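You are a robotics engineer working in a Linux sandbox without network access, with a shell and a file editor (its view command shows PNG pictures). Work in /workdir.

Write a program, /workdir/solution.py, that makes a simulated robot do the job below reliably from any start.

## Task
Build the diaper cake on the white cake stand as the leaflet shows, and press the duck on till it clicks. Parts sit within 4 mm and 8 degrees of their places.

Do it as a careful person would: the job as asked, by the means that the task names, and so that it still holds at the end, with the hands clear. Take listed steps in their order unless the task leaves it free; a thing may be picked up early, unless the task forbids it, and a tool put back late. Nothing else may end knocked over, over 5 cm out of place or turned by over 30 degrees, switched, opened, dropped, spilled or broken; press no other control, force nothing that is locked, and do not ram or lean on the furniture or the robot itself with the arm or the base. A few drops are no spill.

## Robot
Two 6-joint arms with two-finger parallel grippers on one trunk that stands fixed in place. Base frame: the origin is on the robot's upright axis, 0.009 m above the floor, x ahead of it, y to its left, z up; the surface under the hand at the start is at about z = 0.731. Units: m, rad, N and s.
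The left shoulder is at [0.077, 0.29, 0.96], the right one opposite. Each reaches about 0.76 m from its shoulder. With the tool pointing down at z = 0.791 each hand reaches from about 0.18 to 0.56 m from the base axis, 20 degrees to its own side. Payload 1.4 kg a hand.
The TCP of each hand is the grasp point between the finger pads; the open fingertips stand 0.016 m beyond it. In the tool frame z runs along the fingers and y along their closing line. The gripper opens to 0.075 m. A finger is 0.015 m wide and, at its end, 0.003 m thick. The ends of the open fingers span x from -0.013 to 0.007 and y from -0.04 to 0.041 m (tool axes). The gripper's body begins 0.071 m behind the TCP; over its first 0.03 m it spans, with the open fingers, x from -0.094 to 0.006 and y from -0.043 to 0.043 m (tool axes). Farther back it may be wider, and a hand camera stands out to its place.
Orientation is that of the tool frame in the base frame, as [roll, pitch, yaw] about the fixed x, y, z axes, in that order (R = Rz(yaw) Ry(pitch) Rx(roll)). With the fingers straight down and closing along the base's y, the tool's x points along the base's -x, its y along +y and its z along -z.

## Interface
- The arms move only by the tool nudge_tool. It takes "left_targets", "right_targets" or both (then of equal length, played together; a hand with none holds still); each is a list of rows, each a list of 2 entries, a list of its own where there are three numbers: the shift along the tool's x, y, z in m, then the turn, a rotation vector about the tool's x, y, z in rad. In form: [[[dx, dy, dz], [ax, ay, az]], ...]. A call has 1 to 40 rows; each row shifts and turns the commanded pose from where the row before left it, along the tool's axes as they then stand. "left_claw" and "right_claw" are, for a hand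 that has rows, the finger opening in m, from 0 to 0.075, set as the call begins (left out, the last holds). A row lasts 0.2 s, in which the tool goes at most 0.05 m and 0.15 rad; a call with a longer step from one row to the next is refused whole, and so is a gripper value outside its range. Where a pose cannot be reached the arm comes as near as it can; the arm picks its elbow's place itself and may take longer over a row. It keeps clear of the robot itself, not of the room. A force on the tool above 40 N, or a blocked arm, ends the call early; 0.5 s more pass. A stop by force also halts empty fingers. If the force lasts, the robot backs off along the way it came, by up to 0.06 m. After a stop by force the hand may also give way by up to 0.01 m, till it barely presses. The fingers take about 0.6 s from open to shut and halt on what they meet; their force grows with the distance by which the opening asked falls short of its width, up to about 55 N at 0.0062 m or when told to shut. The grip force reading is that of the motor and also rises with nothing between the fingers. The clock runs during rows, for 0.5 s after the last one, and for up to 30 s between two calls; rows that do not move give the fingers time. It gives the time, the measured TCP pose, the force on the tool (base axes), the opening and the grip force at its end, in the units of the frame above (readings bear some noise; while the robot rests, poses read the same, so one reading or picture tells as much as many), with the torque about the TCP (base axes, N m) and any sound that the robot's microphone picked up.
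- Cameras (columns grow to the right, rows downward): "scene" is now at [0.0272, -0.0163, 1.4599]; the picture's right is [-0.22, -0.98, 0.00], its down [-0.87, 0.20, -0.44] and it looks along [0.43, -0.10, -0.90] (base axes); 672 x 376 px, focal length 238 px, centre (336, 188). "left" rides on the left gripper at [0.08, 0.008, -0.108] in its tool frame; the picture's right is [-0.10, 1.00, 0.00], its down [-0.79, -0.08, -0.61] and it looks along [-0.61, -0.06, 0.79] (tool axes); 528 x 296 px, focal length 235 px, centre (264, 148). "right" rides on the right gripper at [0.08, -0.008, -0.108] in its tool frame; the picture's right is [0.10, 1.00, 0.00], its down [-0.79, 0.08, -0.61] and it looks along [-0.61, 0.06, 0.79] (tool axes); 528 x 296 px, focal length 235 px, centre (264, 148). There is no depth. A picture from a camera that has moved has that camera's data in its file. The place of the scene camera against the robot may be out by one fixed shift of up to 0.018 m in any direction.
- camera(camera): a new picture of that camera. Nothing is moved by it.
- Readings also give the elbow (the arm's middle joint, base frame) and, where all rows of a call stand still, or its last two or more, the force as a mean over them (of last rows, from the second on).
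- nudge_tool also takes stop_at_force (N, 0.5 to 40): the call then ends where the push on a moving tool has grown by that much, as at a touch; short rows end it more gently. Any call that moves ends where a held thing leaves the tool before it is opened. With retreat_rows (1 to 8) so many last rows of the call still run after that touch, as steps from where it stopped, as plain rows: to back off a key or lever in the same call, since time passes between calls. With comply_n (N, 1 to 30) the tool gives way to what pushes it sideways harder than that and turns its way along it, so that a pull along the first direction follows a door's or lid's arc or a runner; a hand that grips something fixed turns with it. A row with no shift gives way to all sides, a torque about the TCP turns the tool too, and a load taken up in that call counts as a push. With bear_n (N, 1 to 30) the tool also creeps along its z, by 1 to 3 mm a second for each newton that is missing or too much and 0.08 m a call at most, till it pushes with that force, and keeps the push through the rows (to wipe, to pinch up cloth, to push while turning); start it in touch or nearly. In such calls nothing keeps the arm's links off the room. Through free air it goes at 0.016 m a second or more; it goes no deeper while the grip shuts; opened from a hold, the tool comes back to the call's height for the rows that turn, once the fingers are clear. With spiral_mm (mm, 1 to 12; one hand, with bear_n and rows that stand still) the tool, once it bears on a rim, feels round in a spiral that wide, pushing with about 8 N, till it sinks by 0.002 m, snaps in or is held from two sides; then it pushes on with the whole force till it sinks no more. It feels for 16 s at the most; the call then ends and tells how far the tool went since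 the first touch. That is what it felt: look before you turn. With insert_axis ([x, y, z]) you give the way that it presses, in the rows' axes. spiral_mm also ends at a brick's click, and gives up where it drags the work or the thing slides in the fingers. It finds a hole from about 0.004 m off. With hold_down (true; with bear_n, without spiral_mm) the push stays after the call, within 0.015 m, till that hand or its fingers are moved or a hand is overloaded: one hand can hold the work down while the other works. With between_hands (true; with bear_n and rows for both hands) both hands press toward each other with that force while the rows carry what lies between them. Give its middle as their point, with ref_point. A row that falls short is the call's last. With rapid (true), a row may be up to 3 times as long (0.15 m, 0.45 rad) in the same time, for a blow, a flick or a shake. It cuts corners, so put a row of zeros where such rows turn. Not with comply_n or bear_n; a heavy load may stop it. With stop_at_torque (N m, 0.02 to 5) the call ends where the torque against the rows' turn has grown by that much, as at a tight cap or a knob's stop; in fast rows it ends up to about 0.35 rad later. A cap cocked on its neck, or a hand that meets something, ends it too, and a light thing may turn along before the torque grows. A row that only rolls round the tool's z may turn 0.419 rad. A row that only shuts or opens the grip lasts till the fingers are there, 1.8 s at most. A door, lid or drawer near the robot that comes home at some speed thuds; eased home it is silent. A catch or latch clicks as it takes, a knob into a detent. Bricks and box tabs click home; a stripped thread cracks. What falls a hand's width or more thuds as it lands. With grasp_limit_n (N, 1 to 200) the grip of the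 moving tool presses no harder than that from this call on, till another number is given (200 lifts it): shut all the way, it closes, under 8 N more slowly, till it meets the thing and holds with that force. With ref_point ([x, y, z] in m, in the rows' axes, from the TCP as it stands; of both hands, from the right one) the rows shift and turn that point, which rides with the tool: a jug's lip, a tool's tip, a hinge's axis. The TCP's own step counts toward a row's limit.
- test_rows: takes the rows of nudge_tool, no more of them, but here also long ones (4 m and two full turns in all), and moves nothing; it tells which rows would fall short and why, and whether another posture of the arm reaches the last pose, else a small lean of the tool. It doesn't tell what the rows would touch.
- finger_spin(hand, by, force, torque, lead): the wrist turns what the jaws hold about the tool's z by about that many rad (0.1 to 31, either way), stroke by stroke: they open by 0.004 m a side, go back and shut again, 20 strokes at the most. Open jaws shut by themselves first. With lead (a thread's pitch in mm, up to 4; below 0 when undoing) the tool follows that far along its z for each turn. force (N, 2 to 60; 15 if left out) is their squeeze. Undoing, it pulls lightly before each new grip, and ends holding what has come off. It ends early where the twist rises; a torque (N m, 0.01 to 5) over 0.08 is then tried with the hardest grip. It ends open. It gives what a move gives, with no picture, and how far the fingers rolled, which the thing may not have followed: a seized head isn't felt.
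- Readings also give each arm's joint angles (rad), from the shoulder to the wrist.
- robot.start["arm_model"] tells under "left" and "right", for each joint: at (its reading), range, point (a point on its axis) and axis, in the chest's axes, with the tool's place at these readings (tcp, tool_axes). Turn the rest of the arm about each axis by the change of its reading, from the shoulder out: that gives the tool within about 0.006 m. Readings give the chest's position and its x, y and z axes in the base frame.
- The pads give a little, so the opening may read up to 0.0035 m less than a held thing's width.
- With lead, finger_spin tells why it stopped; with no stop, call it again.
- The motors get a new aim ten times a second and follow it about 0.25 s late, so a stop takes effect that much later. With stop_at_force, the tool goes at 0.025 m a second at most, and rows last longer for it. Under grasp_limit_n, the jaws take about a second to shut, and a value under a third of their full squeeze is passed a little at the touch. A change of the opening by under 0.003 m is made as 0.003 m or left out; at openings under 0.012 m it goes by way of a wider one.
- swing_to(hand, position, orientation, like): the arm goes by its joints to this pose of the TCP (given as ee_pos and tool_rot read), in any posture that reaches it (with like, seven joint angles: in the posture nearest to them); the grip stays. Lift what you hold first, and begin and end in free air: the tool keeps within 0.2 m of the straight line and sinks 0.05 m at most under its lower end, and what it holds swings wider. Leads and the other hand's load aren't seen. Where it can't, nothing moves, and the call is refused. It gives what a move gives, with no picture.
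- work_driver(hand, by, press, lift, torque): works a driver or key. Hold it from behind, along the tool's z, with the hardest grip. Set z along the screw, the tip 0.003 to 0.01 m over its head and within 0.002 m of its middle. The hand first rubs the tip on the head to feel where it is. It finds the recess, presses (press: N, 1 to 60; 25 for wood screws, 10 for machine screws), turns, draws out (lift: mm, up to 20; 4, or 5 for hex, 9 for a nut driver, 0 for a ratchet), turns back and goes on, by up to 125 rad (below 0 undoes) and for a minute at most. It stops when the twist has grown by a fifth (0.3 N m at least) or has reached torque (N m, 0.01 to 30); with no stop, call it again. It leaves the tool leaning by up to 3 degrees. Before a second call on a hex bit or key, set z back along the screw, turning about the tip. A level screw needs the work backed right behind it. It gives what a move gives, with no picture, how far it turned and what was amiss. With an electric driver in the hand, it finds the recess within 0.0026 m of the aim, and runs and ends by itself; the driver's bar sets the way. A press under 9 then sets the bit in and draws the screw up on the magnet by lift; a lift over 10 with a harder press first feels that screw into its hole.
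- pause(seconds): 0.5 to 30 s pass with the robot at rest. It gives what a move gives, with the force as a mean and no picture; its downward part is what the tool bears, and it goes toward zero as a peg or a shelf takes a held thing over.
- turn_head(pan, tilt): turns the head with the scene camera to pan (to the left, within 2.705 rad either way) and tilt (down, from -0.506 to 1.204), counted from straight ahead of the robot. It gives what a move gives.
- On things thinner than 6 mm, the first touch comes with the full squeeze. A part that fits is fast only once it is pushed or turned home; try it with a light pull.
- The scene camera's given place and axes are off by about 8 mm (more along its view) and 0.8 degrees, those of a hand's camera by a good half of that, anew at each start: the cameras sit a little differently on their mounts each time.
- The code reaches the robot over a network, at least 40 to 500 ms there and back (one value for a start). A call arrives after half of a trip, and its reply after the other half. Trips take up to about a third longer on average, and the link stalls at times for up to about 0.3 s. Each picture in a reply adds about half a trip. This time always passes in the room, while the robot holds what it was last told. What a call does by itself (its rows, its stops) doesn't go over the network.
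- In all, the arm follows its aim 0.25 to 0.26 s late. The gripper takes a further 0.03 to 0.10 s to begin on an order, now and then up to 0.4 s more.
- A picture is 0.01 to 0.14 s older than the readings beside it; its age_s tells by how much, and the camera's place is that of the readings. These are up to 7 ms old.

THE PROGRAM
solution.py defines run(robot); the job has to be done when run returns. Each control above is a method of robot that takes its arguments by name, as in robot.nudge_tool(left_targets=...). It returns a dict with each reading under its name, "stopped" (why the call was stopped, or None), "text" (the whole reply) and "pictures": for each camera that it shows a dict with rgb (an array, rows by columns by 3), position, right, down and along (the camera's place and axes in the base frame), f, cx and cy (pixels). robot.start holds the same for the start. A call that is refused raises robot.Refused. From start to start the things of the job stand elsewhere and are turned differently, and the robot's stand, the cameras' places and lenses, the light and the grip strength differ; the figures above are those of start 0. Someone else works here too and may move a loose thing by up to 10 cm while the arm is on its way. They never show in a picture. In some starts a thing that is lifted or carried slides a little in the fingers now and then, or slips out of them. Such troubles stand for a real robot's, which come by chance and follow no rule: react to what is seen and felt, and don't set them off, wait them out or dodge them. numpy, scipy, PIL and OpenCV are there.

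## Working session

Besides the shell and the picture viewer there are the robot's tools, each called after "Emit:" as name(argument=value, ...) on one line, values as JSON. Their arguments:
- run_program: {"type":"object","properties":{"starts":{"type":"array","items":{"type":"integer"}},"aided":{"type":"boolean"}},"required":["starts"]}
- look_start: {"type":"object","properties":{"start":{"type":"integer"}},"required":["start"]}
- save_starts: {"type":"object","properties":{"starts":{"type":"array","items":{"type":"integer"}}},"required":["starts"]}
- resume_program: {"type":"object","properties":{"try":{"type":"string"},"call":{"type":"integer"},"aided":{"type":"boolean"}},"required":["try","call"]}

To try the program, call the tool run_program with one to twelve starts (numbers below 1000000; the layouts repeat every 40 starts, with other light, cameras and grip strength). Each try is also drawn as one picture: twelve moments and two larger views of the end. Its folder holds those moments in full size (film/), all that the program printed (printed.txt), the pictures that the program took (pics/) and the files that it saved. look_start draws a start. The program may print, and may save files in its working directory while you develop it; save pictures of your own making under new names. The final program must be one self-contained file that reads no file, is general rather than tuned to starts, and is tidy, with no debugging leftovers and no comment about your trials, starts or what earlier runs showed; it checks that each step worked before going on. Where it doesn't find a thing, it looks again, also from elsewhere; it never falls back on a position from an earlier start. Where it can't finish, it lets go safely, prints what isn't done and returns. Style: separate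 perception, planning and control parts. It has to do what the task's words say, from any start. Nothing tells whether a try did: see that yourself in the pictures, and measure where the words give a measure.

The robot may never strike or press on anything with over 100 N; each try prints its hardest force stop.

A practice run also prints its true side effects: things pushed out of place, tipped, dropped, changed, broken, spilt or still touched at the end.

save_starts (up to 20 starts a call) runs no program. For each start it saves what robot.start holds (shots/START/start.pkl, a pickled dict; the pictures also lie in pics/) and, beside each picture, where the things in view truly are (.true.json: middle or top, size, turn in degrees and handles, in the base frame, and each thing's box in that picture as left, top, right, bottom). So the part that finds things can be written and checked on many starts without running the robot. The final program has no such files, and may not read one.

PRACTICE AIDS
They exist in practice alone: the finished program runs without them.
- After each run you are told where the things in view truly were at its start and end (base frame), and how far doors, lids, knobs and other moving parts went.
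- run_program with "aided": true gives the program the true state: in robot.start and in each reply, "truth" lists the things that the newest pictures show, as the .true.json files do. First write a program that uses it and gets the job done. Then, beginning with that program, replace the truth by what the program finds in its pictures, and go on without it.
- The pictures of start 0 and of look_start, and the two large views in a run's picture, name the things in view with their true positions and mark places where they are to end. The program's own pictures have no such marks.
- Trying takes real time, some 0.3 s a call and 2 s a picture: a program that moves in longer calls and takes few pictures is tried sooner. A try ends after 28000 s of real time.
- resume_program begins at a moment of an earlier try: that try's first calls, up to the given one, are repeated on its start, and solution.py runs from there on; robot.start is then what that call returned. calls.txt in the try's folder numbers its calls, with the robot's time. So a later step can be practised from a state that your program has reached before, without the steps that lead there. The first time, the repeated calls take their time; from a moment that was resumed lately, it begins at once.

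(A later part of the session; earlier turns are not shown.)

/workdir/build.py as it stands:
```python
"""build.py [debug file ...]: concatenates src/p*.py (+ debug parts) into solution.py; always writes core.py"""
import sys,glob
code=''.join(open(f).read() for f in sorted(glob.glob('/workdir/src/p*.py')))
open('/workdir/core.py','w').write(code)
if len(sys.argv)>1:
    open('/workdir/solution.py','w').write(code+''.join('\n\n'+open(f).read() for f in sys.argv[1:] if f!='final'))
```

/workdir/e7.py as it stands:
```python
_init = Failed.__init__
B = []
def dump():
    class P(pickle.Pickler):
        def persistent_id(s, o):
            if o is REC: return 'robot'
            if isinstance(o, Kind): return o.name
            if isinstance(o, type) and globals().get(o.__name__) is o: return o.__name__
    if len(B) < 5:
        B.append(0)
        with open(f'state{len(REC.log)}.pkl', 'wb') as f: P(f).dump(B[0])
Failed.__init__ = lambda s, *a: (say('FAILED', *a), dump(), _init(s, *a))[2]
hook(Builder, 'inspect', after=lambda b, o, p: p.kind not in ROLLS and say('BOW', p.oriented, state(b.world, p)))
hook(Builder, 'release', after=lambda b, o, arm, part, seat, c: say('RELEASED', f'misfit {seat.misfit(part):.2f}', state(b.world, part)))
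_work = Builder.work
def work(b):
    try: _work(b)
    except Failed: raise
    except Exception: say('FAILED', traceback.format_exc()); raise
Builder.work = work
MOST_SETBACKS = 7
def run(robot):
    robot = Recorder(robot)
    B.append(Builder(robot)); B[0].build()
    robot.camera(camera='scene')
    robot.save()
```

```bash
cd /workdir && sed -n '/^class Part/,/^class /p' src/p*.py | head -80; sed -n 140,480p src/p2*.py
```

```text
class Part:
    """A part, with its pose in the world or, while held, in the holder's tool frame."""

    def __init__(self, belief, kind):
        self.belief, self.kind = belief, kind
        self.slot = belief.new_slot(np.zeros(6))
        self.anchor = self.pivot = self.holder = None
        self.seat = None  # its place in the cake, while it is there
        self.lost_at = None  # the seat at which it went missing
        self.oriented = kind not in RINGS  # a ring's yaw is known only once its bow is seen
        self.inspected = False  # whether a ring's bow has been looked for since it was set down
        self.placings = 0

    def lose(self):
        self.lost_at = self.seat or self.lost_at
        self.anchor = self.holder = self.seat = None
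        self.oriented, self.inspected = self.kind not in RINGS, False

    def put(self, pose, spread=0.0, holder=None):
        self.anchor, self.holder = pose if holder is None else inverse(holder.tool) @ pose, holder
        self.pivot = shift(*pose[:3] @ [0, 0, self.kind.height / 2, 1]) if holder is None else np.eye(4)
        self.belief.restart(self.slot, spread)

    def loosen(self, spread):
        self.belief.loosen([self.slot], spread)

    @property
    def local(self):
        return displaced(self.pivot, self.belief.mean[self.slot]) @ inverse(self.pivot) @ self.anchor

    @property
    def pose(self):
        return self.local if self.holder is None else self.holder.tool @ self.local

    @property
    def middle(self):
        return self.pose[:3] @ [0, 0, self.kind.height / 2, 1]

    @property
    def doubt(self):
        """How it can have moved unnoticed: between the pads, or on its support."""
        if self.holder:
            return np.array([.006, .0005, .006, .02, .15, .02]) if self.kind is not DUCK else all_ways(.004, .15)
        if self.seat:
            return on_table(.0007 if self.kind in PEGGED else .004, .15 * (self.kind is DUCK))
        return on_table(.012, .15 * (self.pose[Z, Z] < .9 or self.kind is DUCK))

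    def effect(self):
        if self.holder is None:
            return self.belief.effect(self.slot, self.middle)
        tool = self.holder.tool
        return self.holder.effect() + self.belief.effect(self.slot, tool[:3, 3], tool[:3, :3])


def soft_step(value):
    return 0.5 + 0.5 * np.tanh(value / 2)


def sample(image, pixels):
    pixels = pixels.astype(np.float32)
    return cv2.remap(image, pixels[..., 0], pixels[..., 1], cv2.INTER_LINEAR, borderMode=cv2.BORDER_REPLICATE)


def classify(rgb, balance):
    """How much each pixel looks like wood, white, blue, yellow and orange. A picture that shows much
    of the table, the warmest large surface, renews its camera's colour balance."""
    red, green, blue = cv2.split(cv2.GaussianBlur(rgb, (0, 0), .7))
    warmth, tint = (red - blue) / (red + blue + 10), (green - red) / (green + red + 10)
    hue = (warmth - tint) * (abs(warmth + 2 * tint - .04) < .11) * (red > 70)
    table = (hue > .06) & (abs(hue - (.32 - balance @ [1, -1] if balance.any() else np.percentile(hue, 94))) < .11)
    if table.mean() > .1:
        balance[:] = .225 - np.median(warmth[table]), -.095 - np.median(tint[table])
    warmth, tint = warmth + balance[0], tint + balance[1]
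    warm = soft_step((warmth - tint - .18) / .025)
    cold = soft_step((tint - warmth - .2) / .03) * soft_step((blue - 55) / 6)
    yellow = warm * soft_step((warmth + 2 * tint - .17) / .015)
    orange = (warm - yellow) * soft_step((-.2 - tint) / .012)
    white = (1 - warm) * (1 - cold) * soft_step((green - 70) / 8) * soft_step((warmth + tint + .19) / .02)
    return np.dstack([warm - yellow - orange, white, cold, yellow, orange]).astype(np.float32)


class Explanation(NamedTuple):
    """Something that may have happened unnoticed, and what it takes to believe it."""
    witnesses: list  # the parts whose outlines tell of it
    allow: Callable  # loosens the belief accordingly
    needless: float = 0.85  # the share of those outlines with which it is not even tried
    reach: int = 36  # how many pixels away the outlines are then looked for
    least_gain: int = 8  # how many more of their points have to be found
    least_share: float = 0.45


WORK_AREA = 0.45  # how far from the stand parts are likely to be


class World:
    """What is known about the arms and the parts, and the looking that keeps it up to date."""

    def __init__(self, robot):
        self.robot, self.belief = robot, Belief()
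        self.arms = {side: ArmModel(self.belief, side) for side in SIDES}
        self.head_slot = self.belief.new_slot(all_ways(.012, .012))
        self.belief.loosen([self.head_slot] + [arm.shoulder_slot for arm in self.arms.values()], [0, 0, .007, 0, 0, 0])
        self.inventory = [Part(self.belief, kind) for kind in KINDS for _ in range(kind.count)]
        self.stand, self.room = self.inventory[0], None
        self.clicked = False  # whether the duck has been heard to click
        self.vacant = False  # where the table has ever been seen free of clutter
        self.refuted = []  # poses at which, since the last survey, a part has turned out not to be
        self.balances = {name: np.zeros(2) for name in ('scene', *SIDES)}
        self.read(robot.start)
        for side, arm in self.arms.items():
            tool = arm.nominal_shoulder @ link_frames(arm.joints)[6]
            arm.mount = inverse(tool) @ View(robot.start['pictures'][side], side, self.balances[side]).pose

    def read(self, reply):
        for side, arm in self.arms.items():
            tool = make_pose(reply[side + '_ee_pos'], Rotation.from_euler('xyz', reply[side + '_tool_rot']))
            joints = solve_joints(inverse(arm.nominal_shoulder) @ shift(z=-TABLE_HEIGHT) @ tool)
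            arm.loosen(.0012 * np.sqrt(abs(joints - arm.joints)))
            arm.joints, arm.gap = joints, reply[side + '_finger_gap']
        if any(sound in (reply.get('heard') or '') for sound in ('click', 'snap')):
            self.clicked |= any(length(duck.middle - self.stand.middle - [0, 0, .128]) < .02 for duck in self.of(DUCK))

    @property
    def parts(self):
        return [part for part in self.inventory if part.anchor is not None]

    @property
    def missing(self):
        return [part for part in self.inventory if part.anchor is None]

    @property
    def cake(self):
        return [part for part in self.parts if part.seat or part is self.stand]

    def of(self, kind):
        return [part for part in self.parts if part.kind is kind]

    def shapes(self, without=()):
        return [(part.kind, part.pose) for part in self.parts if part not in without]

    def camera(self, view):
        """The true pose of the view's camera, and how the belief moves it."""
        if view.name in self.arms:
            arm = self.arms[view.name]
            return arm.tool @ arm.mount, arm.effect()
        pose = displaced(view.told_pose, self.belief.mean[self.head_slot])
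        return pose, self.belief.effect(self.head_slot, pose[:3, 3])

    def picture(self, name):
        view = View(self.robot.camera(camera=name)['pictures'][name], name, self.balances[name], self.room)
        view.pose = self.camera(view)[0]
        pieces = [piece + [0, 0, 0, .0003 if arm.side == name else .002 if arm.calibrated else .012]
                  for arm in self.arms.values() for piece in arm.pieces()[:3 if arm.side == name else None]]
        if view.eye[X] < SHELF_BALLS[:, X].max():
            pieces.append(SHELF_BALLS + [0, 0, self.arms['left'].shoulder[Z, 3], 0])
        view.hide(pieces)
        return view

    def fit(self, view, limit=18):
        return fit_outlines(self.belief, view, lambda: self.camera(view), self.parts, limit)

    def gone(self, view):
        """The parts in whose place the view shows bare table. A laden stand is never given up."""
        shapes, gone = self.shapes(), []
        for part, shape in zip(self.parts, shapes):
            (in_sight, _, _, bare), (edges, share) = presence(view, shape, shapes), borne_out(view.support, [part])
            if in_sight > .25 and bare > .78 - .4 * in_sight and (edges < 20 or share < .6):
                gone.append(part)
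        return [part for part in gone if not part.holder and (part is not self.stand or len(self.cake) == 1)]

    def adopt(self, part, pose):
        part.put(pose)
        if self.of(STAND) and part.lost_at and length((pose - part.lost_at.pose)[:3, 3]) < .8 * part.kind.radius:
            part.seat = part.lost_at
        part.loosen(part.doubt * (.5 if part.seat else 2.5))
        touches = self.of(STAND) and length((pose - self.stand.pose)[:3, 3]) < STAND.radius + part.kind.radius
        if touches and part.kind in RINGS:  # it may lean on the stand
            part.loosen([0, 0, .004, .07, .07, 0])

    def fallen_poses(self, view, part):
        """Where a part that went missing at or on the way to its seat may be, other than on the table."""
        seat = part.lost_at
        if not seat or not self.of(STAND) or any(other.seat is seat for other in self.parts):
            return []
        slides = shift(*grid(*[np.arange(-.05, .051, .004)] * 2).T)
        return [slides[best_motion(view, [(BAND, seat.pose)], slides)] @ seat.pose if part.kind is BAND else seat.pose]

    def in_work_area(self, spots):
        return length(spots - self.stand.middle[:2]) < WORK_AREA if self.of(STAND) else length(spots) < np.inf

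    def was_vacant(self, spots):
        vacant = self.vacant if np.any(self.vacant) else self.room.table
        return vacant[self.room.cells(shift(*spots.T)[..., :3, 3])[:2]]

    def open_spots(self):
        """The spots of the table that the stand does not cover."""
        spots = self.room.spots
        return spots[length(spots - self.stand.middle[:2]) > STAND.radius + .01] if self.of(STAND) else spots

    def candidates(self, view, part):
        """The (likelihood, pose) pairs at which the view may show a missing part."""
        found, spots = [(.3, pose) for pose in self.fallen_poses(view, part)], self.open_spots()
        near = spots[self.in_work_area(spots)]
        for template, weight in zip(templates(part.kind), (1, .8, .8)):
            known = self.shapes()
            for area in (near[self.was_vacant(near)], near, spots):
                score, pose = detect(view, part.kind, template, area, known)
                known.append((part.kind, pose))
                found += [(score * weight * (1 if self.in_work_area(pose[:2, 3]) else .4), pose)] * int(score > .15)
        return found

    def merit(self, view, part, pose):
        """How well a close view and the overview bear out the part near this pose, or 0 if it is not
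        to be trusted. Much else is white, so a diaper roll also has to stand out from the table.
        Seen lengthwise a lying roll looks much like a standing one, which is the likelier."""
        before = self.belief.state
        self.adopt(part, pose)
        edges, share = self.fit(view, 10)[part]
        shape, overview = (part.kind, part.pose), self.room.view
        trusted = edges > 15 and share > (.65 if edges > 25 else .92)
        overview.pose = self.camera(overview)[0]
        in_sight, _, matching, _ = presence(overview, shape, self.shapes())
        matching = .9 if in_sight < .5 or part.seat else matching
        if not part.seat:
            trusted &= presence(view, shape, self.shapes())[2] > .72 and matching > .5
        if part.kind is DIAPER and not part.seat:
            trusted &= share > .75 and enclosure(view, shape) > (13 if self.in_work_area(pose[:2, 3]) else 27)
        self.belief.state = before
        view.pose = self.camera(view)[0]
        part.lose()
        return trusted * (share + matching + .1 * (part.kind in ROLLS) * pose[Z, Z])

    def search(self, view):
        """Forgets the parts that are gone from their places, and looks for all that are missing.
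        Returns the (kind, spot) pairs that deserve a closer look, the likeliest first."""
        close, hunches, spots = view.name != 'scene', [], []
        for part in self.gone(view):
            part.lose()
        self.room.bare = self.room.table  # a missing part has been mapped as clutter
        for part in self.missing:
            if not close and part.kind is not DUCK:
                score, pose = detect(view, part.kind, templates(part.kind)[0], self.open_spots(), self.shapes())
                refuted = any(length((pose - wrong)[:2, 3]) < .015 for wrong in self.refuted)
                least = .55 if part.kind is not DIAPER else .68 if self.was_vacant(pose[:2, 3]) else .8
                if score > least and not (refuted and part.kind in ROLLS):
                    self.adopt(part, pose)
        for part in self.missing:
            if all(part.kind is not kind for _, kind, _ in hunches):
                found = self.candidates(view, part)
                merits = [close and self.merit(view, part, pose) for _, pose in found]
                if any(merits):
                    self.adopt(part, found[np.argmax(merits)][1])
                else:
                    hunches += [(score, part.kind, pose) for score, pose in found]
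        if self.parts:
            self.fit(view, 10 if close else 3)
        self.room.map_clutter(self.shapes())
        self.vacant, self.refuted = self.vacant | self.room.bare, []
        for _, kind, pose in sorted(hunches, key=lambda hunch: -hunch[0]):
            spot = pose[:2] @ [0, 0, kind.height / 2, 1]
            if all(length(spot - other) > .06 or kind is not sought for sought, other in spots):
                spots.append((kind, spot))
        return spots

    def survey(self):
        """Takes stock of the table with the scene camera. The arms should be out of its way."""
        view = self.look('scene', self.stand) if self.stand in self.parts else self.picture('scene')
        self.room = view.room = Room(view)
        return self.search(view)

    def loosen_cake(self, whole, each=0.0):
        """Allows for the stand having slid and turned with all that is on it, and for that having shifted."""
        self.belief.loosen([part.slot for part in self.cake], on_table(whole))
        spin = np.zeros(len(self.belief.mean))
        for part in self.cake:
            spin[part.slot] = 5 * whole * np.r_[np.cross([0, 0, 1], part.middle - self.stand.middle), 0, 0, 1]
            part.loosen(on_table(each * bool(part.seat)))
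        self.belief.cov += np.outer(spin, spin)

    def follow_cake(self, view):
        """Shifts the whole cake to where the view shows it."""
        steps = grid(*[np.arange(-.12, .121, .005)] * 2, [0])
        best = best_motion(view, [(part.kind, part.pose) for part in self.cake], shift(*steps.T))
        for part in self.cake:
            self.belief.mean[part.slot[:3]] += steps[best]
        self.loosen_cake(.006)

    def explanations(self, view, suspect):
        """What may have happened if some parts fit the view badly, the likeliest first."""
        if view.name in self.arms:
            yield Explanation(self.parts, lambda: self.arms[view.name].loosen(.008), reach=30, least_gain=28)
        if suspect is self.stand:
            if borne_out(view.support, self.cake)[0] > 40:
                yield Explanation(self.cake, lambda: self.loosen_cake(.008), least_gain=15, least_share=.6)
                yield Explanation(self.cake, lambda: self.follow_cake(view), .5, 18, least_gain=40, least_share=.75)
        elif suspect and suspect.holder and suspect.holder.side != view.name:
            yield Explanation([suspect], lambda: suspect.holder.loosen(.01), reach=30)
        elif suspect:
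            least, far = (.7, all_ways(.004, .1)) if suspect.seat else (.45, 0)
            yield Explanation([suspect], lambda: suspect.loosen(suspect.doubt), least_share=least)
            yield Explanation([suspect], lambda: suspect.loosen(2.5 * suspect.doubt + far), .6, 70, least_share=least)
        for part in self.parts:
            if part not in (suspect, self.stand) and not part.holder and view.support[part][0] > 30:
                yield Explanation([part], lambda: part.loosen(part.doubt), .45, least_share=.7)

    def look(self, name, suspect=None):
        """Corrects the belief by a new picture. The suspect part may have been moved or have slid in
        the fingers; that is believed if the picture then fits clearly better."""
        view = self.picture(name)
        if name in self.arms and not self.arms[name].calibrated:
            turning, cov = self.arms[name].effect()[3:], self.belief.cov
            gain = cov @ turning.T @ np.linalg.inv(turning @ cov @ turning.T + np.eye(3) * .01 ** 2)
            self.belief.mean += gain @ rough_turn(view, self.shapes())
            self.arms[name].calibrated = True
        prior = self.belief.state
        view.support = self.fit(view)
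        for witnesses, allow, needless, reach, least_gain, least_share in self.explanations(view, suspect):
            share = borne_out(view.support, witnesses)[1]
            if share < needless:
                best, self.belief.state = self.belief.state, prior
                view.pose = self.camera(view)[0]
                allow()
                loosened, support = self.belief.state, self.fit(view, reach)
                edges, new_share = borne_out(support, witnesses)
                if new_share > max(share + max(.1 if witnesses[1:] else .15, least_gain / max(edges, 1)), least_share):
                    view.support, prior = support, loosened
                else:
                    self.belief.state = best
        view.pose = self.camera(view)[0]
        return view
```

```bash
cd /workdir && python build.py dbg.py e7.py && python -c "import core" && cat tr.sh score.py | head -70
```

```text
#!/bin/bash
# tr.sh RUN START from to
awk -v a=$3 -v b=$4 '$1+0>=a && $1+0<=b' runs/$(printf %03d $1)_start$2/trace.txt | sed 's/  */ /g; s/\[ /[/g; s/est-true/e/; s/true yaw/ty/; s/\.0 tilt/ t/g; s/ miss//; s/ look//; s/ F \[.*//; s/diaper at//; s/ribbon at//; s/duck t at//; s/cake t at//; s/terry at//' | cut -c1-170
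"""score.py RUN [starts]: true final errors from an aided run's log"""
import pickle,sys,glob,numpy as np
D=np.pi/180
def wrap(a): return (a+180)%360-180
def final(log):
    S=None;rolls={'diaper roll':[],'terry roll':[]};one={}
    for n,kw,o in log:
        T=o.get('truth') or [];s=[t for t in T if t['name']=='cake stand']
        if not s: continue
        S=s[0]
        for t in T:
            d=(np.array(t['centre'])-S['centre'])*1e3+[0,0,105];c=complex(*d[:2])*np.exp(-1j*S['yaw']*D)
            if t['name'] in rolls and abs(c)<65 and abs(d[2]-(63.5 if 'diaper' in t['name'] else 152.5))<6:
                rolls[t['name']]=[r for r in rolls[t['name']] if abs(r[0]-c)>20]+[(c,t['tilt'])]
            elif t['name'] in ('ribbon band','cake tier','duck topper'):
                y=t['yaw']-S['yaw'];one[t['name']]=(c-{'r':-3j,'c':-1j,'d':.7}[t['name'][0]]*np.exp(1j*y*D),d[2]-{'r':39,'c':128,'d':232}[t['name'][0]],y,t['tilt'])
    return rolls,one
def errs(rolls,ph):
    return [np.array([abs(c-r*np.exp(1j*(ph+a+np.arange(n)*360/n)*D)).min() for c,_ in rolls[k]]) for k,r,a,n in (('diaper roll',49.7,90,7),('terry roll',31,45,4))]
def report(rolls,one):
    if 'ribbon band' not in one: return 'no band'
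    b=one['ribbon band'][2];P=b+np.arange(-10,10,.25)
    ph=P[np.argmin([np.sum(np.concatenate(errs(rolls,p)+[[0]])**2) for p in P])];e=errs(rolls,ph)
    return (f"diapers {e[0].round(1)} terry {e[1].round(1)} (by band's turn max {np.concatenate(errs(rolls,b)+[[0]]).max():.1f}) tilt {max([0]+[t for k in rolls for _,t in rolls[k]])} "
      +' '.join(f"{k.split()[k[0]!='d']} {abs(v[0]):.1f}/{v[1]:.0f}/{wrap(v[2]-ph):.0f}°" for k,v in one.items()))
if __name__=='__main__':
    for d in sorted(glob.glob(f'runs/{int(sys.argv[1]):03d}_*'),key=lambda d:int(d.split('start')[1])):
        log,looks=pickle.load(open(d+'/log.pkl','rb'));r=final(log)
        print(d.split('start')[1],report(*r),'snap' if any('snap' in (o.get('heard') or '') for _,_,o in log) else 'NO SNAP')
```

Emit:
run_program(starts=[3010,3011,3050,3051], aided=true)

```text
start 3010: the program ran to its end; ended at 1400 s after 860 calls; force stops 0; side effects: none; picture: runs/056_start3010/film.png
truly, at the start (base frame, m): cake stand middle [0.587, -0.14, 0.84], turned -18.0 degrees; ribbon band middle [0.645, 0.056, 0.758], turned -103.0 degrees; cake tier middle [0.63, -0.444, 0.757], turned -112.0 degrees; diaper roll middle [0.542, 0.177, 0.778], turned 86.0 degrees; diaper roll middle [0.415, 0.03, 0.778], turned -40.0 degrees; diaper roll middle [0.702, 0.173, 0.778], turned -173.0 degrees; diaper roll middle [0.345, -0.057, 0.778], turned -120.0 degrees; diaper roll middle [0.483, 0.126, 0.778], turned 79.0 degrees; diaper roll middle [0.47, 0.254, 0.778], turned -26.0 degrees; diaper roll middle [0.621, 0.308, 0.778], turned 2.0 degrees; terry roll middle [0.367, -0.208, 0.778], turned 42.0 degrees; terry roll middle [0.406, -0.138, 0.778], turned -60.0 degrees; terry roll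 middle [0.284, -0.434, 0.778], turned 71.0 degrees; terry roll middle [0.471, -0.341, 0.778], turned 159.0 degrees; duck topper middle [0.46, -0.596, 0.752], turned 84.0 degrees; wide purple spool middle [0.583, 0.511, 0.77], turned -13.0 degrees
truly, at the end (base frame, m): cake stand middle [0.587, -0.14, 0.84], turned -18.0 degrees; ribbon band middle [0.587, -0.138, 0.774], turned 147.0 degrees; cake tier middle [0.587, -0.139, 0.863], turned 146.0 degrees; diaper roll middle [0.594, -0.091, 0.799], turned 65.0 degrees; diaper roll middle [0.538, -0.144, 0.799], turned 132.0 degrees; diaper roll middle [0.554, -0.102, 0.799], turned -164.0 degrees; diaper roll middle [0.558, -0.181, 0.799], turned 43.0 degrees; terry roll middle [0.581, -0.108, 0.888], turned 51.0 degrees; terry roll middle [0.593, -0.169, 0.888], turned -33.0 degrees; terry roll middle [0.556, -0.146, 0.888], turned 148.0 degrees; terry roll middle [0.617, -0.132, 0.888], turned -176.0 degrees; duck topper middle [0.586, -0.139, 0.967], turned 144.0 degrees
The cake is built and the duck has clicked.

start 3011: the program ran to its end; ended at 1515 s after 812 calls; force stops 0; side effects: none; picture: runs/056_start3011/film.png
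truly, at the start (base frame, m): cake stand middle [0.575, -0.056, 0.853], turned 92.0 degrees; ribbon band middle [0.607, 0.211, 0.771], turned -90.0 degrees; cake tier middle [0.678, -0.27, 0.77], turned -32.0 degrees; diaper roll middle [0.569, 0.344, 0.791], turned -58.0 degrees; diaper roll middle [0.399, -0.015, 0.791], turned -166.0 degrees; diaper roll middle [0.371, 0.359, 0.791], turned 90.0 degrees; diaper roll middle [0.406, 0.058, 0.791], turned -62.0 degrees; diaper roll middle [0.483, 0.093, 0.791], turned -51.0 degrees; diaper roll middle [0.472, 0.225, 0.791], turned -56.0 degrees; diaper roll middle [0.38, 0.132, 0.791], turned -101.0 degrees; terry roll middle [0.389, -0.257, 0.791], turned -25.0 degrees; terry roll middle [0.411, -0.161, 0.791], turned -99.0 degrees; terry roll middle [0.484, -0.301, 0.791], turned 170.0 degrees; terry roll middle [0.462, -0.38, 0.791], turned -160.0 degrees; duck topper middle [0.575, -0.426, 0.765], turned 54.0 degrees; wide purple spool middle [0.442, 0.639, 0.783], turned 0.0 degrees
truly, at the end (base frame, m): cake stand middle [0.575, -0.056, 0.853], turned 92.0 degrees; ribbon band middle [0.576, -0.054, 0.787], turned 142.0 degrees; cake tier middle [0.575, -0.055, 0.876], turned 141.0 degrees; diaper roll middle [0.543, -0.019, 0.812], turned 101.0 degrees; diaper roll middle [0.547, -0.097, 0.812], turned -106.0 degrees; diaper roll middle [0.525, -0.058, 0.812], turned 100.0 degrees; diaper roll middle [0.584, -0.007, 0.812], turned -86.0 degrees; terry roll middle [0.544, -0.059, 0.901], turned -49.0 degrees; terry roll middle [0.569, -0.025, 0.901], turned -96.0 degrees; terry roll middle [0.606, -0.051, 0.901], turned -167.0 degrees; terry roll middle [0.58, -0.086, 0.901], turned -102.0 degrees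; duck topper middle [0.574, -0.055, 0.981], turned 148.0 degrees; wide purple spool middle [0.442, 0.639, 0.783], turned 0.0 degrees; wide pink spool middle [0.442, 0.706, 0.783], turned 0.0 degrees
Setback: the diaper roll is no longer where it was
Setback: the duck topper is not squarely between the fingers
The cake is built and the duck has clicked.

start 3050: the program ran to its end; ended at 1240 s after 786 calls; force stops 0; side effects: none; picture: runs/056_start3050/film.png
truly, at the start (base frame, m): cake stand middle [0.587, -0.14, 0.845], turned -18.0 degrees; ribbon band middle [0.645, 0.056, 0.762], turned -103.0 degrees; cake tier middle [0.63, -0.444, 0.761], turned -112.0 degrees; diaper roll middle [0.542, 0.177, 0.782], turned 86.0 degrees; diaper roll middle [0.415, 0.03, 0.782], turned -40.0 degrees; diaper roll middle [0.702, 0.173, 0.782], turned -173.0 degrees; diaper roll middle [0.345, -0.057, 0.782], turned -120.0 degrees; diaper roll middle [0.483, 0.126, 0.782], turned 79.0 degrees; diaper roll middle [0.47, 0.254, 0.782], turned -26.0 degrees; diaper roll middle [0.621, 0.308, 0.782], turned 2.0 degrees; terry roll middle [0.367, -0.208, 0.782], turned 42.0 degrees; terry roll middle [0.406, -0.138, 0.782], turned -60.0 degrees; terry roll middle [0.284, -0.434, 0.782], turned 71.0 degrees; terry roll middle [0.471, -0.341, 0.782], turned 159.0 degrees; duck topper middle [0.46, -0.596, 0.756], turned 84.0 degrees; wide purple spool middle [0.583, 0.511, 0.774], turned -13.0 degrees
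truly, at the end (base frame, m): cake stand middle [0.587, -0.14, 0.845], turned -18.0 degrees; ribbon band middle [0.588, -0.137, 0.778], turned 147.0 degrees; cake tier middle [0.586, -0.139, 0.867], turned 146.0 degrees; diaper roll middle [0.593, -0.09, 0.803], turned 67.0 degrees; diaper roll middle [0.536, -0.143, 0.803], turned 123.0 degrees; diaper roll middle [0.553, -0.102, 0.803], turned -174.0 degrees; diaper roll middle [0.559, -0.18, 0.803], turned 53.0 degrees; terry roll middle [0.582, -0.11, 0.892], turned 40.0 degrees; terry roll middle [0.594, -0.169, 0.892], turned -36.0 degrees; terry roll middle [0.557, -0.144, 0.892], turned 151.0 degrees; terry roll middle [0.618, -0.133, 0.892], turned -176.0 degrees; duck topper middle [0.586, -0.139, 0.972], turned 145.0 degrees
The cake is built and the duck has clicked.

start 3051: the program ran to its end; ended at 1517 s after 798 calls; force stops 0; side effects: none; picture: runs/056_start3051/film.png
truly, at the start (base frame, m): cake stand middle [0.575, -0.056, 0.851], turned 92.0 degrees; ribbon band middle [0.607, 0.211, 0.769], turned -90.0 degrees; cake tier middle [0.678, -0.27, 0.768], turned -32.0 degrees; diaper roll middle [0.569, 0.344, 0.789], turned -58.0 degrees; diaper roll middle [0.399, -0.015, 0.789], turned -166.0 degrees; diaper roll middle [0.371, 0.359, 0.789], turned 90.0 degrees; diaper roll middle [0.406, 0.058, 0.789], turned -62.0 degrees; diaper roll middle [0.483, 0.093, 0.789], turned -51.0 degrees; diaper roll middle [0.472, 0.225, 0.789], turned -56.0 degrees; diaper roll middle [0.38, 0.132, 0.789], turned -101.0 degrees; terry roll middle [0.389, -0.257, 0.789], turned -25.0 degrees; terry roll middle [0.411, -0.161, 0.789], turned -99.0 degrees; terry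 roll middle [0.484, -0.301, 0.789], turned 170.0 degrees; terry roll middle [0.462, -0.38, 0.789], turned -160.0 degrees; duck topper middle [0.575, -0.426, 0.763], turned 54.0 degrees; wide purple spool middle [0.442, 0.639, 0.781], turned 0.0 degrees
truly, at the end (base frame, m): cake stand middle [0.576, -0.056, 0.851], turned 92.0 degrees; ribbon band middle [0.574, -0.055, 0.785], turned -115.0 degrees; cake tier middle [0.575, -0.056, 0.874], turned -114.0 degrees; diaper roll middle [0.527, -0.055, 0.81], turned 44.0 degrees; diaper roll middle [0.546, -0.016, 0.81], turned -101.0 degrees; diaper roll middle [0.586, -0.006, 0.81], turned -45.0 degrees; diaper roll middle [0.546, -0.096, 0.81], turned -103.0 degrees; terry roll middle [0.548, -0.067, 0.899], turned -40.0 degrees; terry roll middle [0.565, -0.026, 0.899], turned -86.0 degrees; terry roll middle [0.587, -0.085, 0.899], turned -89.0 degrees; duck topper middle [0.576, -0.057, 0.978], turned -120.0 degrees; wide purple spool middle [0.442, 0.639, 0.781], turned 0.0 degrees; wide pink spool middle [0.442, 0.706, 0.781], turned 0.0 degrees
Setback: the duck topper is not squarely between the fingers
The cake is built and the duck has clicked.
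```

```bash
cd /workdir && python score.py 56; for s in 3010 3050; do grep -E "PICK|RELEASED|FAILED" runs/056_start$s/trace.txt | sed 's/  */ /g; s/\[ /[/g; s/t=.*//;s/true yaw.*tilt/t/' | cut -c1-130 | head -34; done; for s in 3011 3051; do grep -n -E "PICK.*duck|FAILED|BOW.*duck|RELEASED.*duck" runs/056_start$s/trace.txt | sed 's/  */ /g; s/\[ /[/g; s/t=.*//' | cut -d: -f2-| cut -c1-150; done
```

```text
3010 diapers [0.3 1.3 0.6 0.4 0.6 1.8 1. ] terry [1.6 1.5 0.6 2.3] (by band's turn max 2.8) tilt 0 band 1.7/0/1° tier 0.6/0/0° duck 0.7/0/-2° snap
3011 diapers [0.7 0.4 0.  0.8 1.7 0.3 0.2] terry [1.8 1.3 0.5 0.7] (by band's turn max 3.2) tilt 0 band 0.9/0/-2° tier 0.7/0/-3° duck 0.7/1/4° snap
3050 diapers [0.9 0.7 1.6 1.8 1.5 1.5 1. ] terry [0.8 2.  1.7 1.4] (by band's turn max 2.5) tilt 0 band 0.8/-1/2° tier 1.6/-1/0° duck 0.7/0/-0° snap
3051 diapers [1.5 1.1 0.2 1.6 1.9 1.6 1.1] terry [1.3 1.  0.6 0.6] (by band's turn max 2.1) tilt 0 band 0.8/0/0° tier 0.4/0/1° duck 0.5/0/-5° snap
25 PICK left ribbon band [641. 52. 23.] pitch 52 q [-0.5 1.2 1.1 0. -0.3 -0.3] 
50 RELEASED misfit 0.78 ribbon at [11.5 200.9 22.8] yaw -130 tilt 0.0 est-true [1.2 -0.1 -0.2] t 0
55 PICK right ribbon band [591. 59. 23.] pitch 42 q [0.6 1.1 1. 0.5 -0.6 -0.9] 
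92 RELEASED misfit 0.28 ribbon at [-1. 0.4 38.8] yaw 147 tilt 0.0 est-true [-0.4 -0.1 -0.2] t 0
95 PICK right diaper roll [466. 252. 42.] pitch 67 q [1. 1.1 1.3 -0.5 0. 0.1] 
131 RELEASED misfit 0.18 diaper at [45.7 -18.6 63.1] yaw 49 tilt 0.0 est-true [0.7 -1.6 -0.9] t 0
131 PICK right diaper roll [409. 29. 42.] pitch 45 q [0.8 0.5 2. -0.2 0.2 0.3] 
170 RELEASED misfit 0.13 diaper at [14.6 -47. 63.1] yaw 47 tilt 0.0 est-true [-0.4 -1. -0.9] t 0
170 PICK right diaper roll [478. 125. 42.] pitch 45 q [0.8 0.9 1.4 -0. -0. -0. ] 
206 RELEASED misfit 0.06 diaper at [-28.1 -41.2 63.1] yaw -14 tilt 0.0 est-true [-0.1 -0.2 -0.9] t 0
206 PICK left diaper roll [617. 306. 42.] pitch 67 q [0. 0.8 2. -0.8 0. -0.1] 
245 RELEASED misfit 0.32 diaper at [42.6 23.7 63.2] yaw -30 tilt 0.0 est-true [0.6 -0.3 -0.8] t 0
245 PICK left diaper roll [537. 175. 42.] pitch 57 q [-0.2 0.6 2.2 -0.6 0.1 -0.1] 
281 RELEASED misfit 0.14 diaper at [6.9 48.9 63.2] yaw 2 tilt 0.0 est-true [0.9 0.9 -0.8] t 0
281 PICK right diaper roll [338. -58. 42.] pitch 45 q [0.7 0.2 2.6 -0.5 -0. -0. ] 
317 RELEASED misfit 0.43 diaper at [-34.1 34.7 63.2] yaw -57 tilt 0.0 est-true [-0.1 -0.3 -0.8] t 0
317 PICK left diaper roll [697. 170. 42.] pitch 57 q [-0.2 1. 1.2 -0.1 0.1 -0.1] 
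371 RELEASED misfit 0.50 diaper at [-50.7 -1.5 63.1] yaw -46 tilt 0.0 est-true [0.3 0.5 -0.9] t 0
374 PICK right diaper roll [594. -190. 63.] pitch 67 q [0.2 0.6 2.1 -0.8 -0.1 -0. ] 
397 RELEASED misfit 0.49 diaper at [-89.7 260.4 42.1] yaw 70 tilt 0.0 est-true [1.3 0.4 -0.9] t 0
397 PICK right diaper roll [490. 118. 42.] pitch 57 q [0.8 0.8 1.6 -0.4 0.1 0.1] 
432 RELEASED misfit 0.15 diaper at [13.9 -47.2 63.1] yaw 56 tilt 0.0 est-true [-0.1 -1.2 -0.9] t 0
435 PICK left diaper roll [548. -184. 63.] pitch 67 q [-0.8 1.1 1.1 -0.3 -0.2 -0.2] 
484 RELEASED misfit 0.39 diaper at [-30. -41.6 63.1] yaw -16 tilt 0.0 est-true [0. -0.6 -0.9] t 0
488 PICK right diaper roll [528. -140. 63.] pitch 57 q [0.1 0.6 1.7 0.1 -0.9 -0.9] 
526 RELEASED misfit 0.25 diaper at [-48.9 -3.1 63.1] yaw -37 tilt 0.0 est-true [0.1 0.9 -0.9] t 0
533 PICK right cake tier [622. -448. 22.] pitch 30 q [-0.4 1. 1.1 0.4 0. 0. ] 
555 RELEASED misfit 0.47 cake t at [-21.8 -317.7 21.6] yaw 170 tilt 0.0 est-true [-1.6 -1.7 -0.4] t 0
559 PICK right cake tier [558. -460. 22.] pitch 42 q [-0.5 0.9 1.5 0.1 -0.4 -0.5] 
599 RELEASED misfit 0.21 cake t at [-0.7 -0.5 127.6] yaw 144 tilt 0.0 est-true [0.9 -0.7 -0.4] t 0
610 PICK right terry roll [463. -343. 42.] pitch 45 q [-0.1 0.3 2.4 -0.4 -0. -0. ] 
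650 RELEASED misfit 0.43 terry at [30.6 6.8 152.2] yaw -11 tilt 0.0 est-true [0.6 -1.2 -0.8] t 0
650 PICK right terry roll [399. -139. 42.] pitch 45 q [0.4 0.2 2.5 -0.5 -0.1 -0.1] 
689 RELEASED misfit 0.20 terry at [5.3 -29.8 152.1] yaw 10 tilt 0.0 est-true [0.3 -0.8 -0.9] t 0
29 PICK right ribbon band [641. 55. 23.] pitch 52 q [0.5 1.2 1. 0. 0.3 0.3] 
55 RELEASED misfit 0.68 ribbon at [-178.4 -306.5 22.8] yaw -120 tilt 0.0 est-true [-2.9 -1.9 0.8] t 0
59 PICK right ribbon band [398. -447. 23.] pitch 30 q [-0.5 0.9 1.4 0.9 -0.5 -1.7] 
98 RELEASED misfit 0.14 ribbon at [-0.5 0.1 38.9] yaw 147 tilt 0.0 est-true [0.1 -0.3 0.9] t 0
101 PICK right diaper roll [463. 254. 42.] pitch 67 q [0.9 1.1 1.3 -0.5 -0. 0. ] 
138 RELEASED misfit 0.19 diaper at [47.1 -18.2 63.2] yaw 49 tilt 0.0 est-true [0.1 -2.2 0.2] t 0
138 PICK right diaper roll [406. 30. 42.] pitch 45 q [0.8 0.5 2.1 -0.3 0.2 0.2] 
189 RELEASED misfit 0.32 diaper at [13.5 -47.4 63.2] yaw 47 tilt 0.0 est-true [-0.5 -1.4 0.2] t 0
189 PICK right diaper roll [476. 127. 42.] pitch 45 q [0.8 0.9 1.4 0. 0.1 0.1] 
226 RELEASED misfit 0.66 diaper at [-29.3 -39.1 63.2] yaw -4 tilt 0.0 est-true [-0.3 -0.1 0.2] t 0
226 PICK right diaper roll [548. -180. 63.] pitch 45 q [0.2 0.5 1.9 -0.2 -0.1 -0. ] 
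262 RELEASED misfit 0.26 diaper at [-28.5 -40.6 63.2] yaw -4 tilt 0.0 est-true [-0.5 -0.6 0.2] t 0
262 PICK left diaper roll [615. 308. 42.] pitch 67 q [0. 0.8 2. -0.8 -0. -0.1] 
300 RELEASED misfit 0.42 diaper at [43.4 23.3 63.1] yaw -30 tilt 0.0 est-true [0.4 -0.7 0.1] t 0
300 PICK left diaper roll [535. 177. 42.] pitch 57 q [-0.2 0.6 2.2 -0.6 0.1 -0.1] 
351 RELEASED misfit 0.25 diaper at [6.4 49.7 63.1] yaw -138 tilt 0.0 est-true [0.4 -0.3 0.1] t 0
351 PICK right diaper roll [335. -56. 42.] pitch 45 q [0.7 0.2 2.6 -0.5 -0.1 -0.1] 
389 RELEASED misfit 0.38 diaper at [-35. 35.2 63.1] yaw -57 tilt 0.0 est-true [-0. 0.2 0.1] t 0
389 PICK left diaper roll [696. 172. 42.] pitch 57 q [-0.2 1. 1.2 -0.1 0. -0.1] 
438 RELEASED misfit 0.37 diaper at [-51. -3.1 63.2] yaw -46 tilt 0.0 est-true [0. -0.1 0.2] t 0
445 PICK right cake tier [619. -447. 22.] pitch 30 q [-0.2 1. 1.2 0.4 -0.3 -0.5] 
465 RELEASED misfit 0.24 cake t at [-17.3 -317.8 21.6] yaw 180 tilt 0.0 est-true [-2.3 -0.8 0.6] t 0
469 PICK right cake tier [560. -459. 22.] pitch 42 q [-0.5 1. 1.3 0.2 -0.5 -0.7] 
509 RELEASED misfit 0.21 cake t at [-0.8 0.1 127.6] yaw 145 tilt 0.0 est-true [0.7 -0. 0.6] t 0
522 PICK right terry roll [460. -342. 42.] pitch 45 q [-0.1 0.3 2.4 -0.4 -0. -0. ] 
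556 RELEASED misfit 0.12 terry at [30.8 6.1 152.1] yaw -9 tilt 0.0 est-true [-0.2 -0.9 0.1] t 0
556 PICK right terry roll [396. -138. 42.] pitch 45 q [0.4 0.2 2.5 -0.4 -0.2 -0.2] 
591 RELEASED misfit 0.13 terry at [5.5 -30.8 152.2] yaw 11 tilt 0.0 est-true [-0.5 -1.8 0.2] t 0
591 PICK left terry roll [356. -208. 42.] pitch 67 q [-1.1 0.8 1.8 -0.7 -0.3 -0.3] 
628 RELEASED misfit 0.27 terry at [-5.3 29.5 152.1] yaw -29 tilt 0.0 est-true [0.7 -0.5 0.1] t 0
628 PICK right terry roll [271. -434. 42.] pitch 30 q [-0.4 -0.1 2.6 0.1 0.3 0.7] 
679 RELEASED misfit 0.37 terry at [-31.3 -4.6 152.2] yaw 21 tilt 0.0 est-true [-0.3 -0.6 0.2] t 0
682 PICK right duck topper [446. -598. 17.] pitch 0 q [-0.7 1.1 1. 1. 0. 1. ] 
708 RELEASED misfit 0.59 duck t at [-87.8 -254.1 17. ] yaw 171 tilt 105.9 est-true [-1.8 -1.1 1. ] t 107
49 FAILED the diaper roll is no longer where it was
701 BOW True duck t at [2. -371.4 17. ] yaw 55 tilt 105.9 est-true [2. -1.4 -0. ] true yaw 54.0 tilt 107
701 PICK right duck topper [588. -423. 17.] pitch 20 q [-0.3 1.2 0.7 1.1 -0.3 -1. ] 
727 FAILED the duck topper is not squarely between the fingers
746 BOW True duck t at [-105.5 -350.8 17. ] yaw 57 tilt 105.9 est-true [3.5 -3.8 -0. ] true yaw 56.0 tilt 107
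746 PICK right duck topper [480. -403. 17.] pitch 8 q [-0.3 1. 1.1 1.1 -0.1 0.3] 
788 RELEASED misfit 0.37 duck t at [-0.4 -0.1 233. ] yaw 147 tilt 0.0 est-true [-0.4 -0.1 -1. ] true yaw 148.0 tilt 0
794 BOW True duck t at [-0.3 -0.2 233. ] yaw 148 tilt 0.0 est-true [-0.3 -0.2 -1. ] true yaw 148.0 tilt 0
645 BOW True duck t at [0.5 -370.8 17. ] yaw 55 tilt 105.9 est-true [0.5 -0.8 -0. ] true yaw 54.0 tilt 107
645 PICK right duck topper [586. -425. 17.] pitch 0 q [-0.3 1.3 0.7 1.2 0. 2.1] 
671 RELEASED misfit 1.24 duck t at [-103. -196.1 17. ] yaw -152 tilt 105.9 est-true [2. -1.1 -0. ] true yaw -150.0 tilt 101
671 BOW True duck t at [-103. -196.1 17. ] yaw -152 tilt 105.9 est-true [2. -1.1 -0. ] true yaw -150.0 tilt 101
671 PICK right duck topper [483. -249. 17.] pitch 17 q [0.3 0.8 1.6 0.8 0.3 -1.7] 
683 FAILED the duck topper is not squarely between the fingers
686 PICK right duck topper [480. -244. 17.] pitch 26 q [0.4 0.7 1.9 0.5 0.5 -1.9] 
726 RELEASED misfit 0.20 duck t at [-0.1 0.3 233. ] yaw 173 tilt 0.0 est-true [0.9 0.3 -1. ] true yaw 174.0 tilt 0
731 BOW True duck t at [-0.1 -0.1 233. ] yaw 174 tilt 0.0 est-true [0.9 -0.1 -1. ] true yaw 174.0 tilt 0
731 PICK left duck topper [585. -53. 233.] pitch 100 q [-0.3 1.3 0.8 -1.3 1.3 -0.7] 
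771 RELEASED misfit 0.65 duck t at [-1. 0.3 233. ] yaw -120 tilt 0.0 est-true [-1. 1.3 -1. ] true yaw -120.0 tilt 0
777 BOW True duck t at [-0.6 -0.1 233. ] yaw -117 tilt 0.0 est-true [-0.6 0.9 -1. ] true yaw -120.0 tilt 0
```

```bash
cd /workdir && ./tr.sh 56 3011 701 795 | cut -c1-140; echo; ./tr.sh 56 3051 671 684 | cut -c1-140
```

```text
701 right all 301 0.97 part 10 1.00  [-32.5 -3.4 152.2] yaw -61 tilt 0.0 e [-1.5 -0.4 -0.8] ty -49 t 0
701 BOW True  [2. -371.4 17. ] yaw 55 tilt 105.9 e [2. -1.4 -0. ] ty 54 t 107
701 PICK right duck topper [588. -423. 17.] pitch 20 q [-0.3 1.2 0.7 1.1 -0.3 -1. ] t=1038 cpu=100
703 scene all 382 0.92 part 33 0.94  [2.2 -370.7 17. ] yaw 55 tilt 105.9 e [2.2 -0.7 -0. ] ty 54 t 107
704 right all 286 0.92 part 166 0.91  [2.4 -371.8 17. ] yaw 55 tilt 105.9 e [2.4 -1.8 -0. ] ty 54 t 107
705 glide [4.9 -1. 6. ] z 50
709 settle [0.4 0.4 -0.4]
710 glide [4.3 -0.5 6.8] z 40
711 glide [4.6 -0.8 1.2] z 40
712 glide [2.7 -2.5 3.5] z 30
713 glide [1.8 -1.8 9.5] z 25
714 glide [1. -1. 5.6] z 25
715 glide [2. -2.4 0.5] z 25
716 glide [-5.3 -1.3 0.5] z 22
724 settle [2.9 -1. 3.9]
725 grip (0, 6) 0.049 3.9
726 grip (0, 6) 0.049 4.8
727 grip (0.075,) 0.0749 0.1
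727 FAILED the duck topper is not squarely between the fingers
729 scene all 409 0.95 part 64 1.00  [13.9 -371.4 17. ] yaw 62 tilt 105.9 e [1.9 -1.4 -0. ] ty 62 t 107
729 scene all 0 0.00 
731 right all 94 0.97 part 94 0.97  [14. -371.2 17. ] yaw 62 tilt 105.9 e [2. -1.2 -0. ] ty 62 t 107
732 settle [-0.7 0.5 1. ]
733 glide [2. 0.3 2.1] z 45
735 settle [0.4 1.4 0. ]
736 glide [0.9 0.5 0.6] z 37
736 settle [0.9 0.5 0.6]
737 glide [-0.2 0.2 0. ] z 30
737 settle [-0.2 0.2 0. ]
738 grip (0, 6) 0.0312 6.6
740 glide [0.1 -3.1 -2. ] z 30
741 grip (0.042,) 0.0422 0.1
742 glide [-0.5 -3. -1.9] z 55
744 scene all 346 0.93 
744 scene all 0 0.00 
746 right all 0 0.00 
746 right all 0 0.00 
746 BOW True  [-105.5 -350.8 17. ] yaw 57 tilt 105.9 e [3.5 -3.8 -0. ] ty 56 t 107
746 PICK right duck topper [480. -403. 17.] pitch 8 q [-0.3 1. 1.1 1.1 -0.1 0.3] t=1110 cpu=114
748 scene all 403 0.93 part 57 0.93  [-107.5 -349.3 17. ] yaw 57 tilt 105.9 e [1.5 -2.3 -0. ] ty 56 t 107
749 right all 153 0.99 part 153 0.99  [-107.6 -349.1 17. ] yaw 57 tilt 105.9 e [1.4 -2.1 -0. ] ty 56 t 107
750 glide [0.8 -1.6 0.9] z 53
752 settle [-0.6 0.6 -2.1]
753 glide [0.1 0.7 1.1] z 43
754 glide [0.5 0.5 1.4] z 33
755 glide [0.6 0.6 0.4] z 28
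756 glide [5.7 -1. 2.9] z 25
757 glide [-3.7 1.5 -3.5] z 25
759 settle [-0.3 1.1 -0.3]
760 grip (0, 20) 0.0524 17.1
761 grip (0, 6) 0.0524 7.3
762 glide [-1.3 -0.2 -3.5] z 54
763 right all 119 0.99 part 119 0.99  [-108.6 -348.3 41.7] yaw 60 tilt 107.5 e [1.4 -3.3 -1.3] ty 60 t 107
763 PLACE cake [0. 0. 200.2] yaw 143
767 scene all 286 0.95 part 6 1.00  [-1.4 -0.9 260.9] yaw 144 tilt 0.9 e [0.6 -0.9 -0.1] ty 145 t 5
768 grip (0, 20) 0.0521 15.9
769 right all 222 0.69 part 122 0.43  [-0.6 -1.5 262.2] yaw 143 tilt 0.9 e [1.4 -1.5 0.2] ty 145 t 5
770 left all 138 0.91 part 42 0.86  [-0.9 -1.8 261.6] yaw 143 tilt 1.2 e [1.1 -1.8 -0.4] ty 145 t 5
772 settle [-1.6 0.8 -2.8]
773 glide [-0.3 0.5 -0.8] z 238
774 right all 173 0.88 part 63 0.68  [0.2 0.8 247.8] yaw 143 tilt 0.3 e [1.2 -1.2 -1.2] ty 146 t 4
775 left all 144 0.85 part 50 0.74  [-0. 0.7 247.5] yaw 143 tilt 0.5 e [1. -1.3 -1.5] ty 146 t 4
777 settle [0. -0.4 0.7]
778 glide [-0.1 -0.7 -0.8] z 232
779 glide [-0.3 -0.6 3.1] z 227
780 glide [-0.8 -0.6 5.4] z 224
781 glide [-1.2 -0.1 -0.5] z 224
782 right all 214 0.92 part 44 0.73  [-1.2 0.6 233.8] yaw 143 tilt 1.3 e [0.8 -0.4 -1.2] ty 147 t 4
783 left all 101 0.84 part 21 0.57  [-1.1 0.6 233.9] yaw 143 tilt 1.5 e [0.9 -0.4 -1.1] ty 147 t 4
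784 grip (np.float64(0.09),) 0.0749 0.1
785 glide [0.3 -0.2 -6.3] z 245
786 glide [0.4 -0.2 -0.7] z 250
787 right all 221 0.91 part 132 0.90  [-0.3 -0. 233. ] yaw 147 tilt 0.0 e [-0.3 -0. -1. ] ty 148 t 0
788 left all 168 0.92 part 89 0.91  [-0.4 -0.1 233. ] yaw 147 tilt 0.0 e [-0.4 -0.1 -1. ] ty 148 t 0
788 RELEASED misfit 0.37  [-0.4 -0.1 233. ] yaw 147 tilt 0.0 e [-0.4 -0.1 -1. ] ty 148 t 0
791 left all 190 0.98 part 109 0.98  [-0.5 -0.1 233. ] yaw 148 tilt 0.0 e [-0.5 -0.1 -1. ] ty 148 t 0
794 right all 187 0.96 part 121 0.94  [-0.3 -0.2 233. ] yaw 148 tilt 0.0 e [-0.3 -0.2 -1. ] ty 148 t 0
794 BOW True  [-0.3 -0.2 233. ] yaw 148 tilt 0.0 e [-0.3 -0.2 -1. ] ty 148 t 0

671 right all 322 0.85 part 150 0.74  [-103. -196.1 17. ] yaw -152 tilt 105.9 e [2. -1.1 -0. ] ty -150 t 101
671 RELEASED misfit 1.24  [-103. -196.1 17. ] yaw -152 tilt 105.9 e [2. -1.1 -0. ] ty -150 t 101
671 BOW True  [-103. -196.1 17. ] yaw -152 tilt 105.9 e [2. -1.1 -0. ] ty -150 t 101
671 PICK right duck topper [483. -249. 17.] pitch 17 q [0.3 0.8 1.6 0.8 0.3 -1.7] t=999 cpu=106
673 scene all 315 0.96 part 0 0.00  [-102.8 -195.9 17. ] yaw -152 tilt 105.9 e [2.2 -0.9 -0. ] ty -150 t 101
674 right all 250 0.81 part 144 0.76  [-102. -195.1 17. ] yaw -151 tilt 105.9 e [3. -0.1 -0. ] ty -150 t 101
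675 glide [-0.2 -0.4 1. ] z 54
675 settle [-0.2 -0.4 1. ]
676 glide [-1.4 -1.5 -1.7] z 44
677 glide [-2.5 -1.9 -1.4] z 34
678 glide [1.7 -0.6 1.1] z 29
679 glide [3.4 -1. 2.8] z 26
680 glide [1.3 -0.3 0.2] z 26
680 settle [1.3 -0.3 0.2]
681 grip (0, 20) 0.0492 17.6
682 grip (0, 6) 0.0492 6.5
683 grip (0.075,) 0.075 0.1
683 FAILED the duck topper is not squarely between the fingers
```

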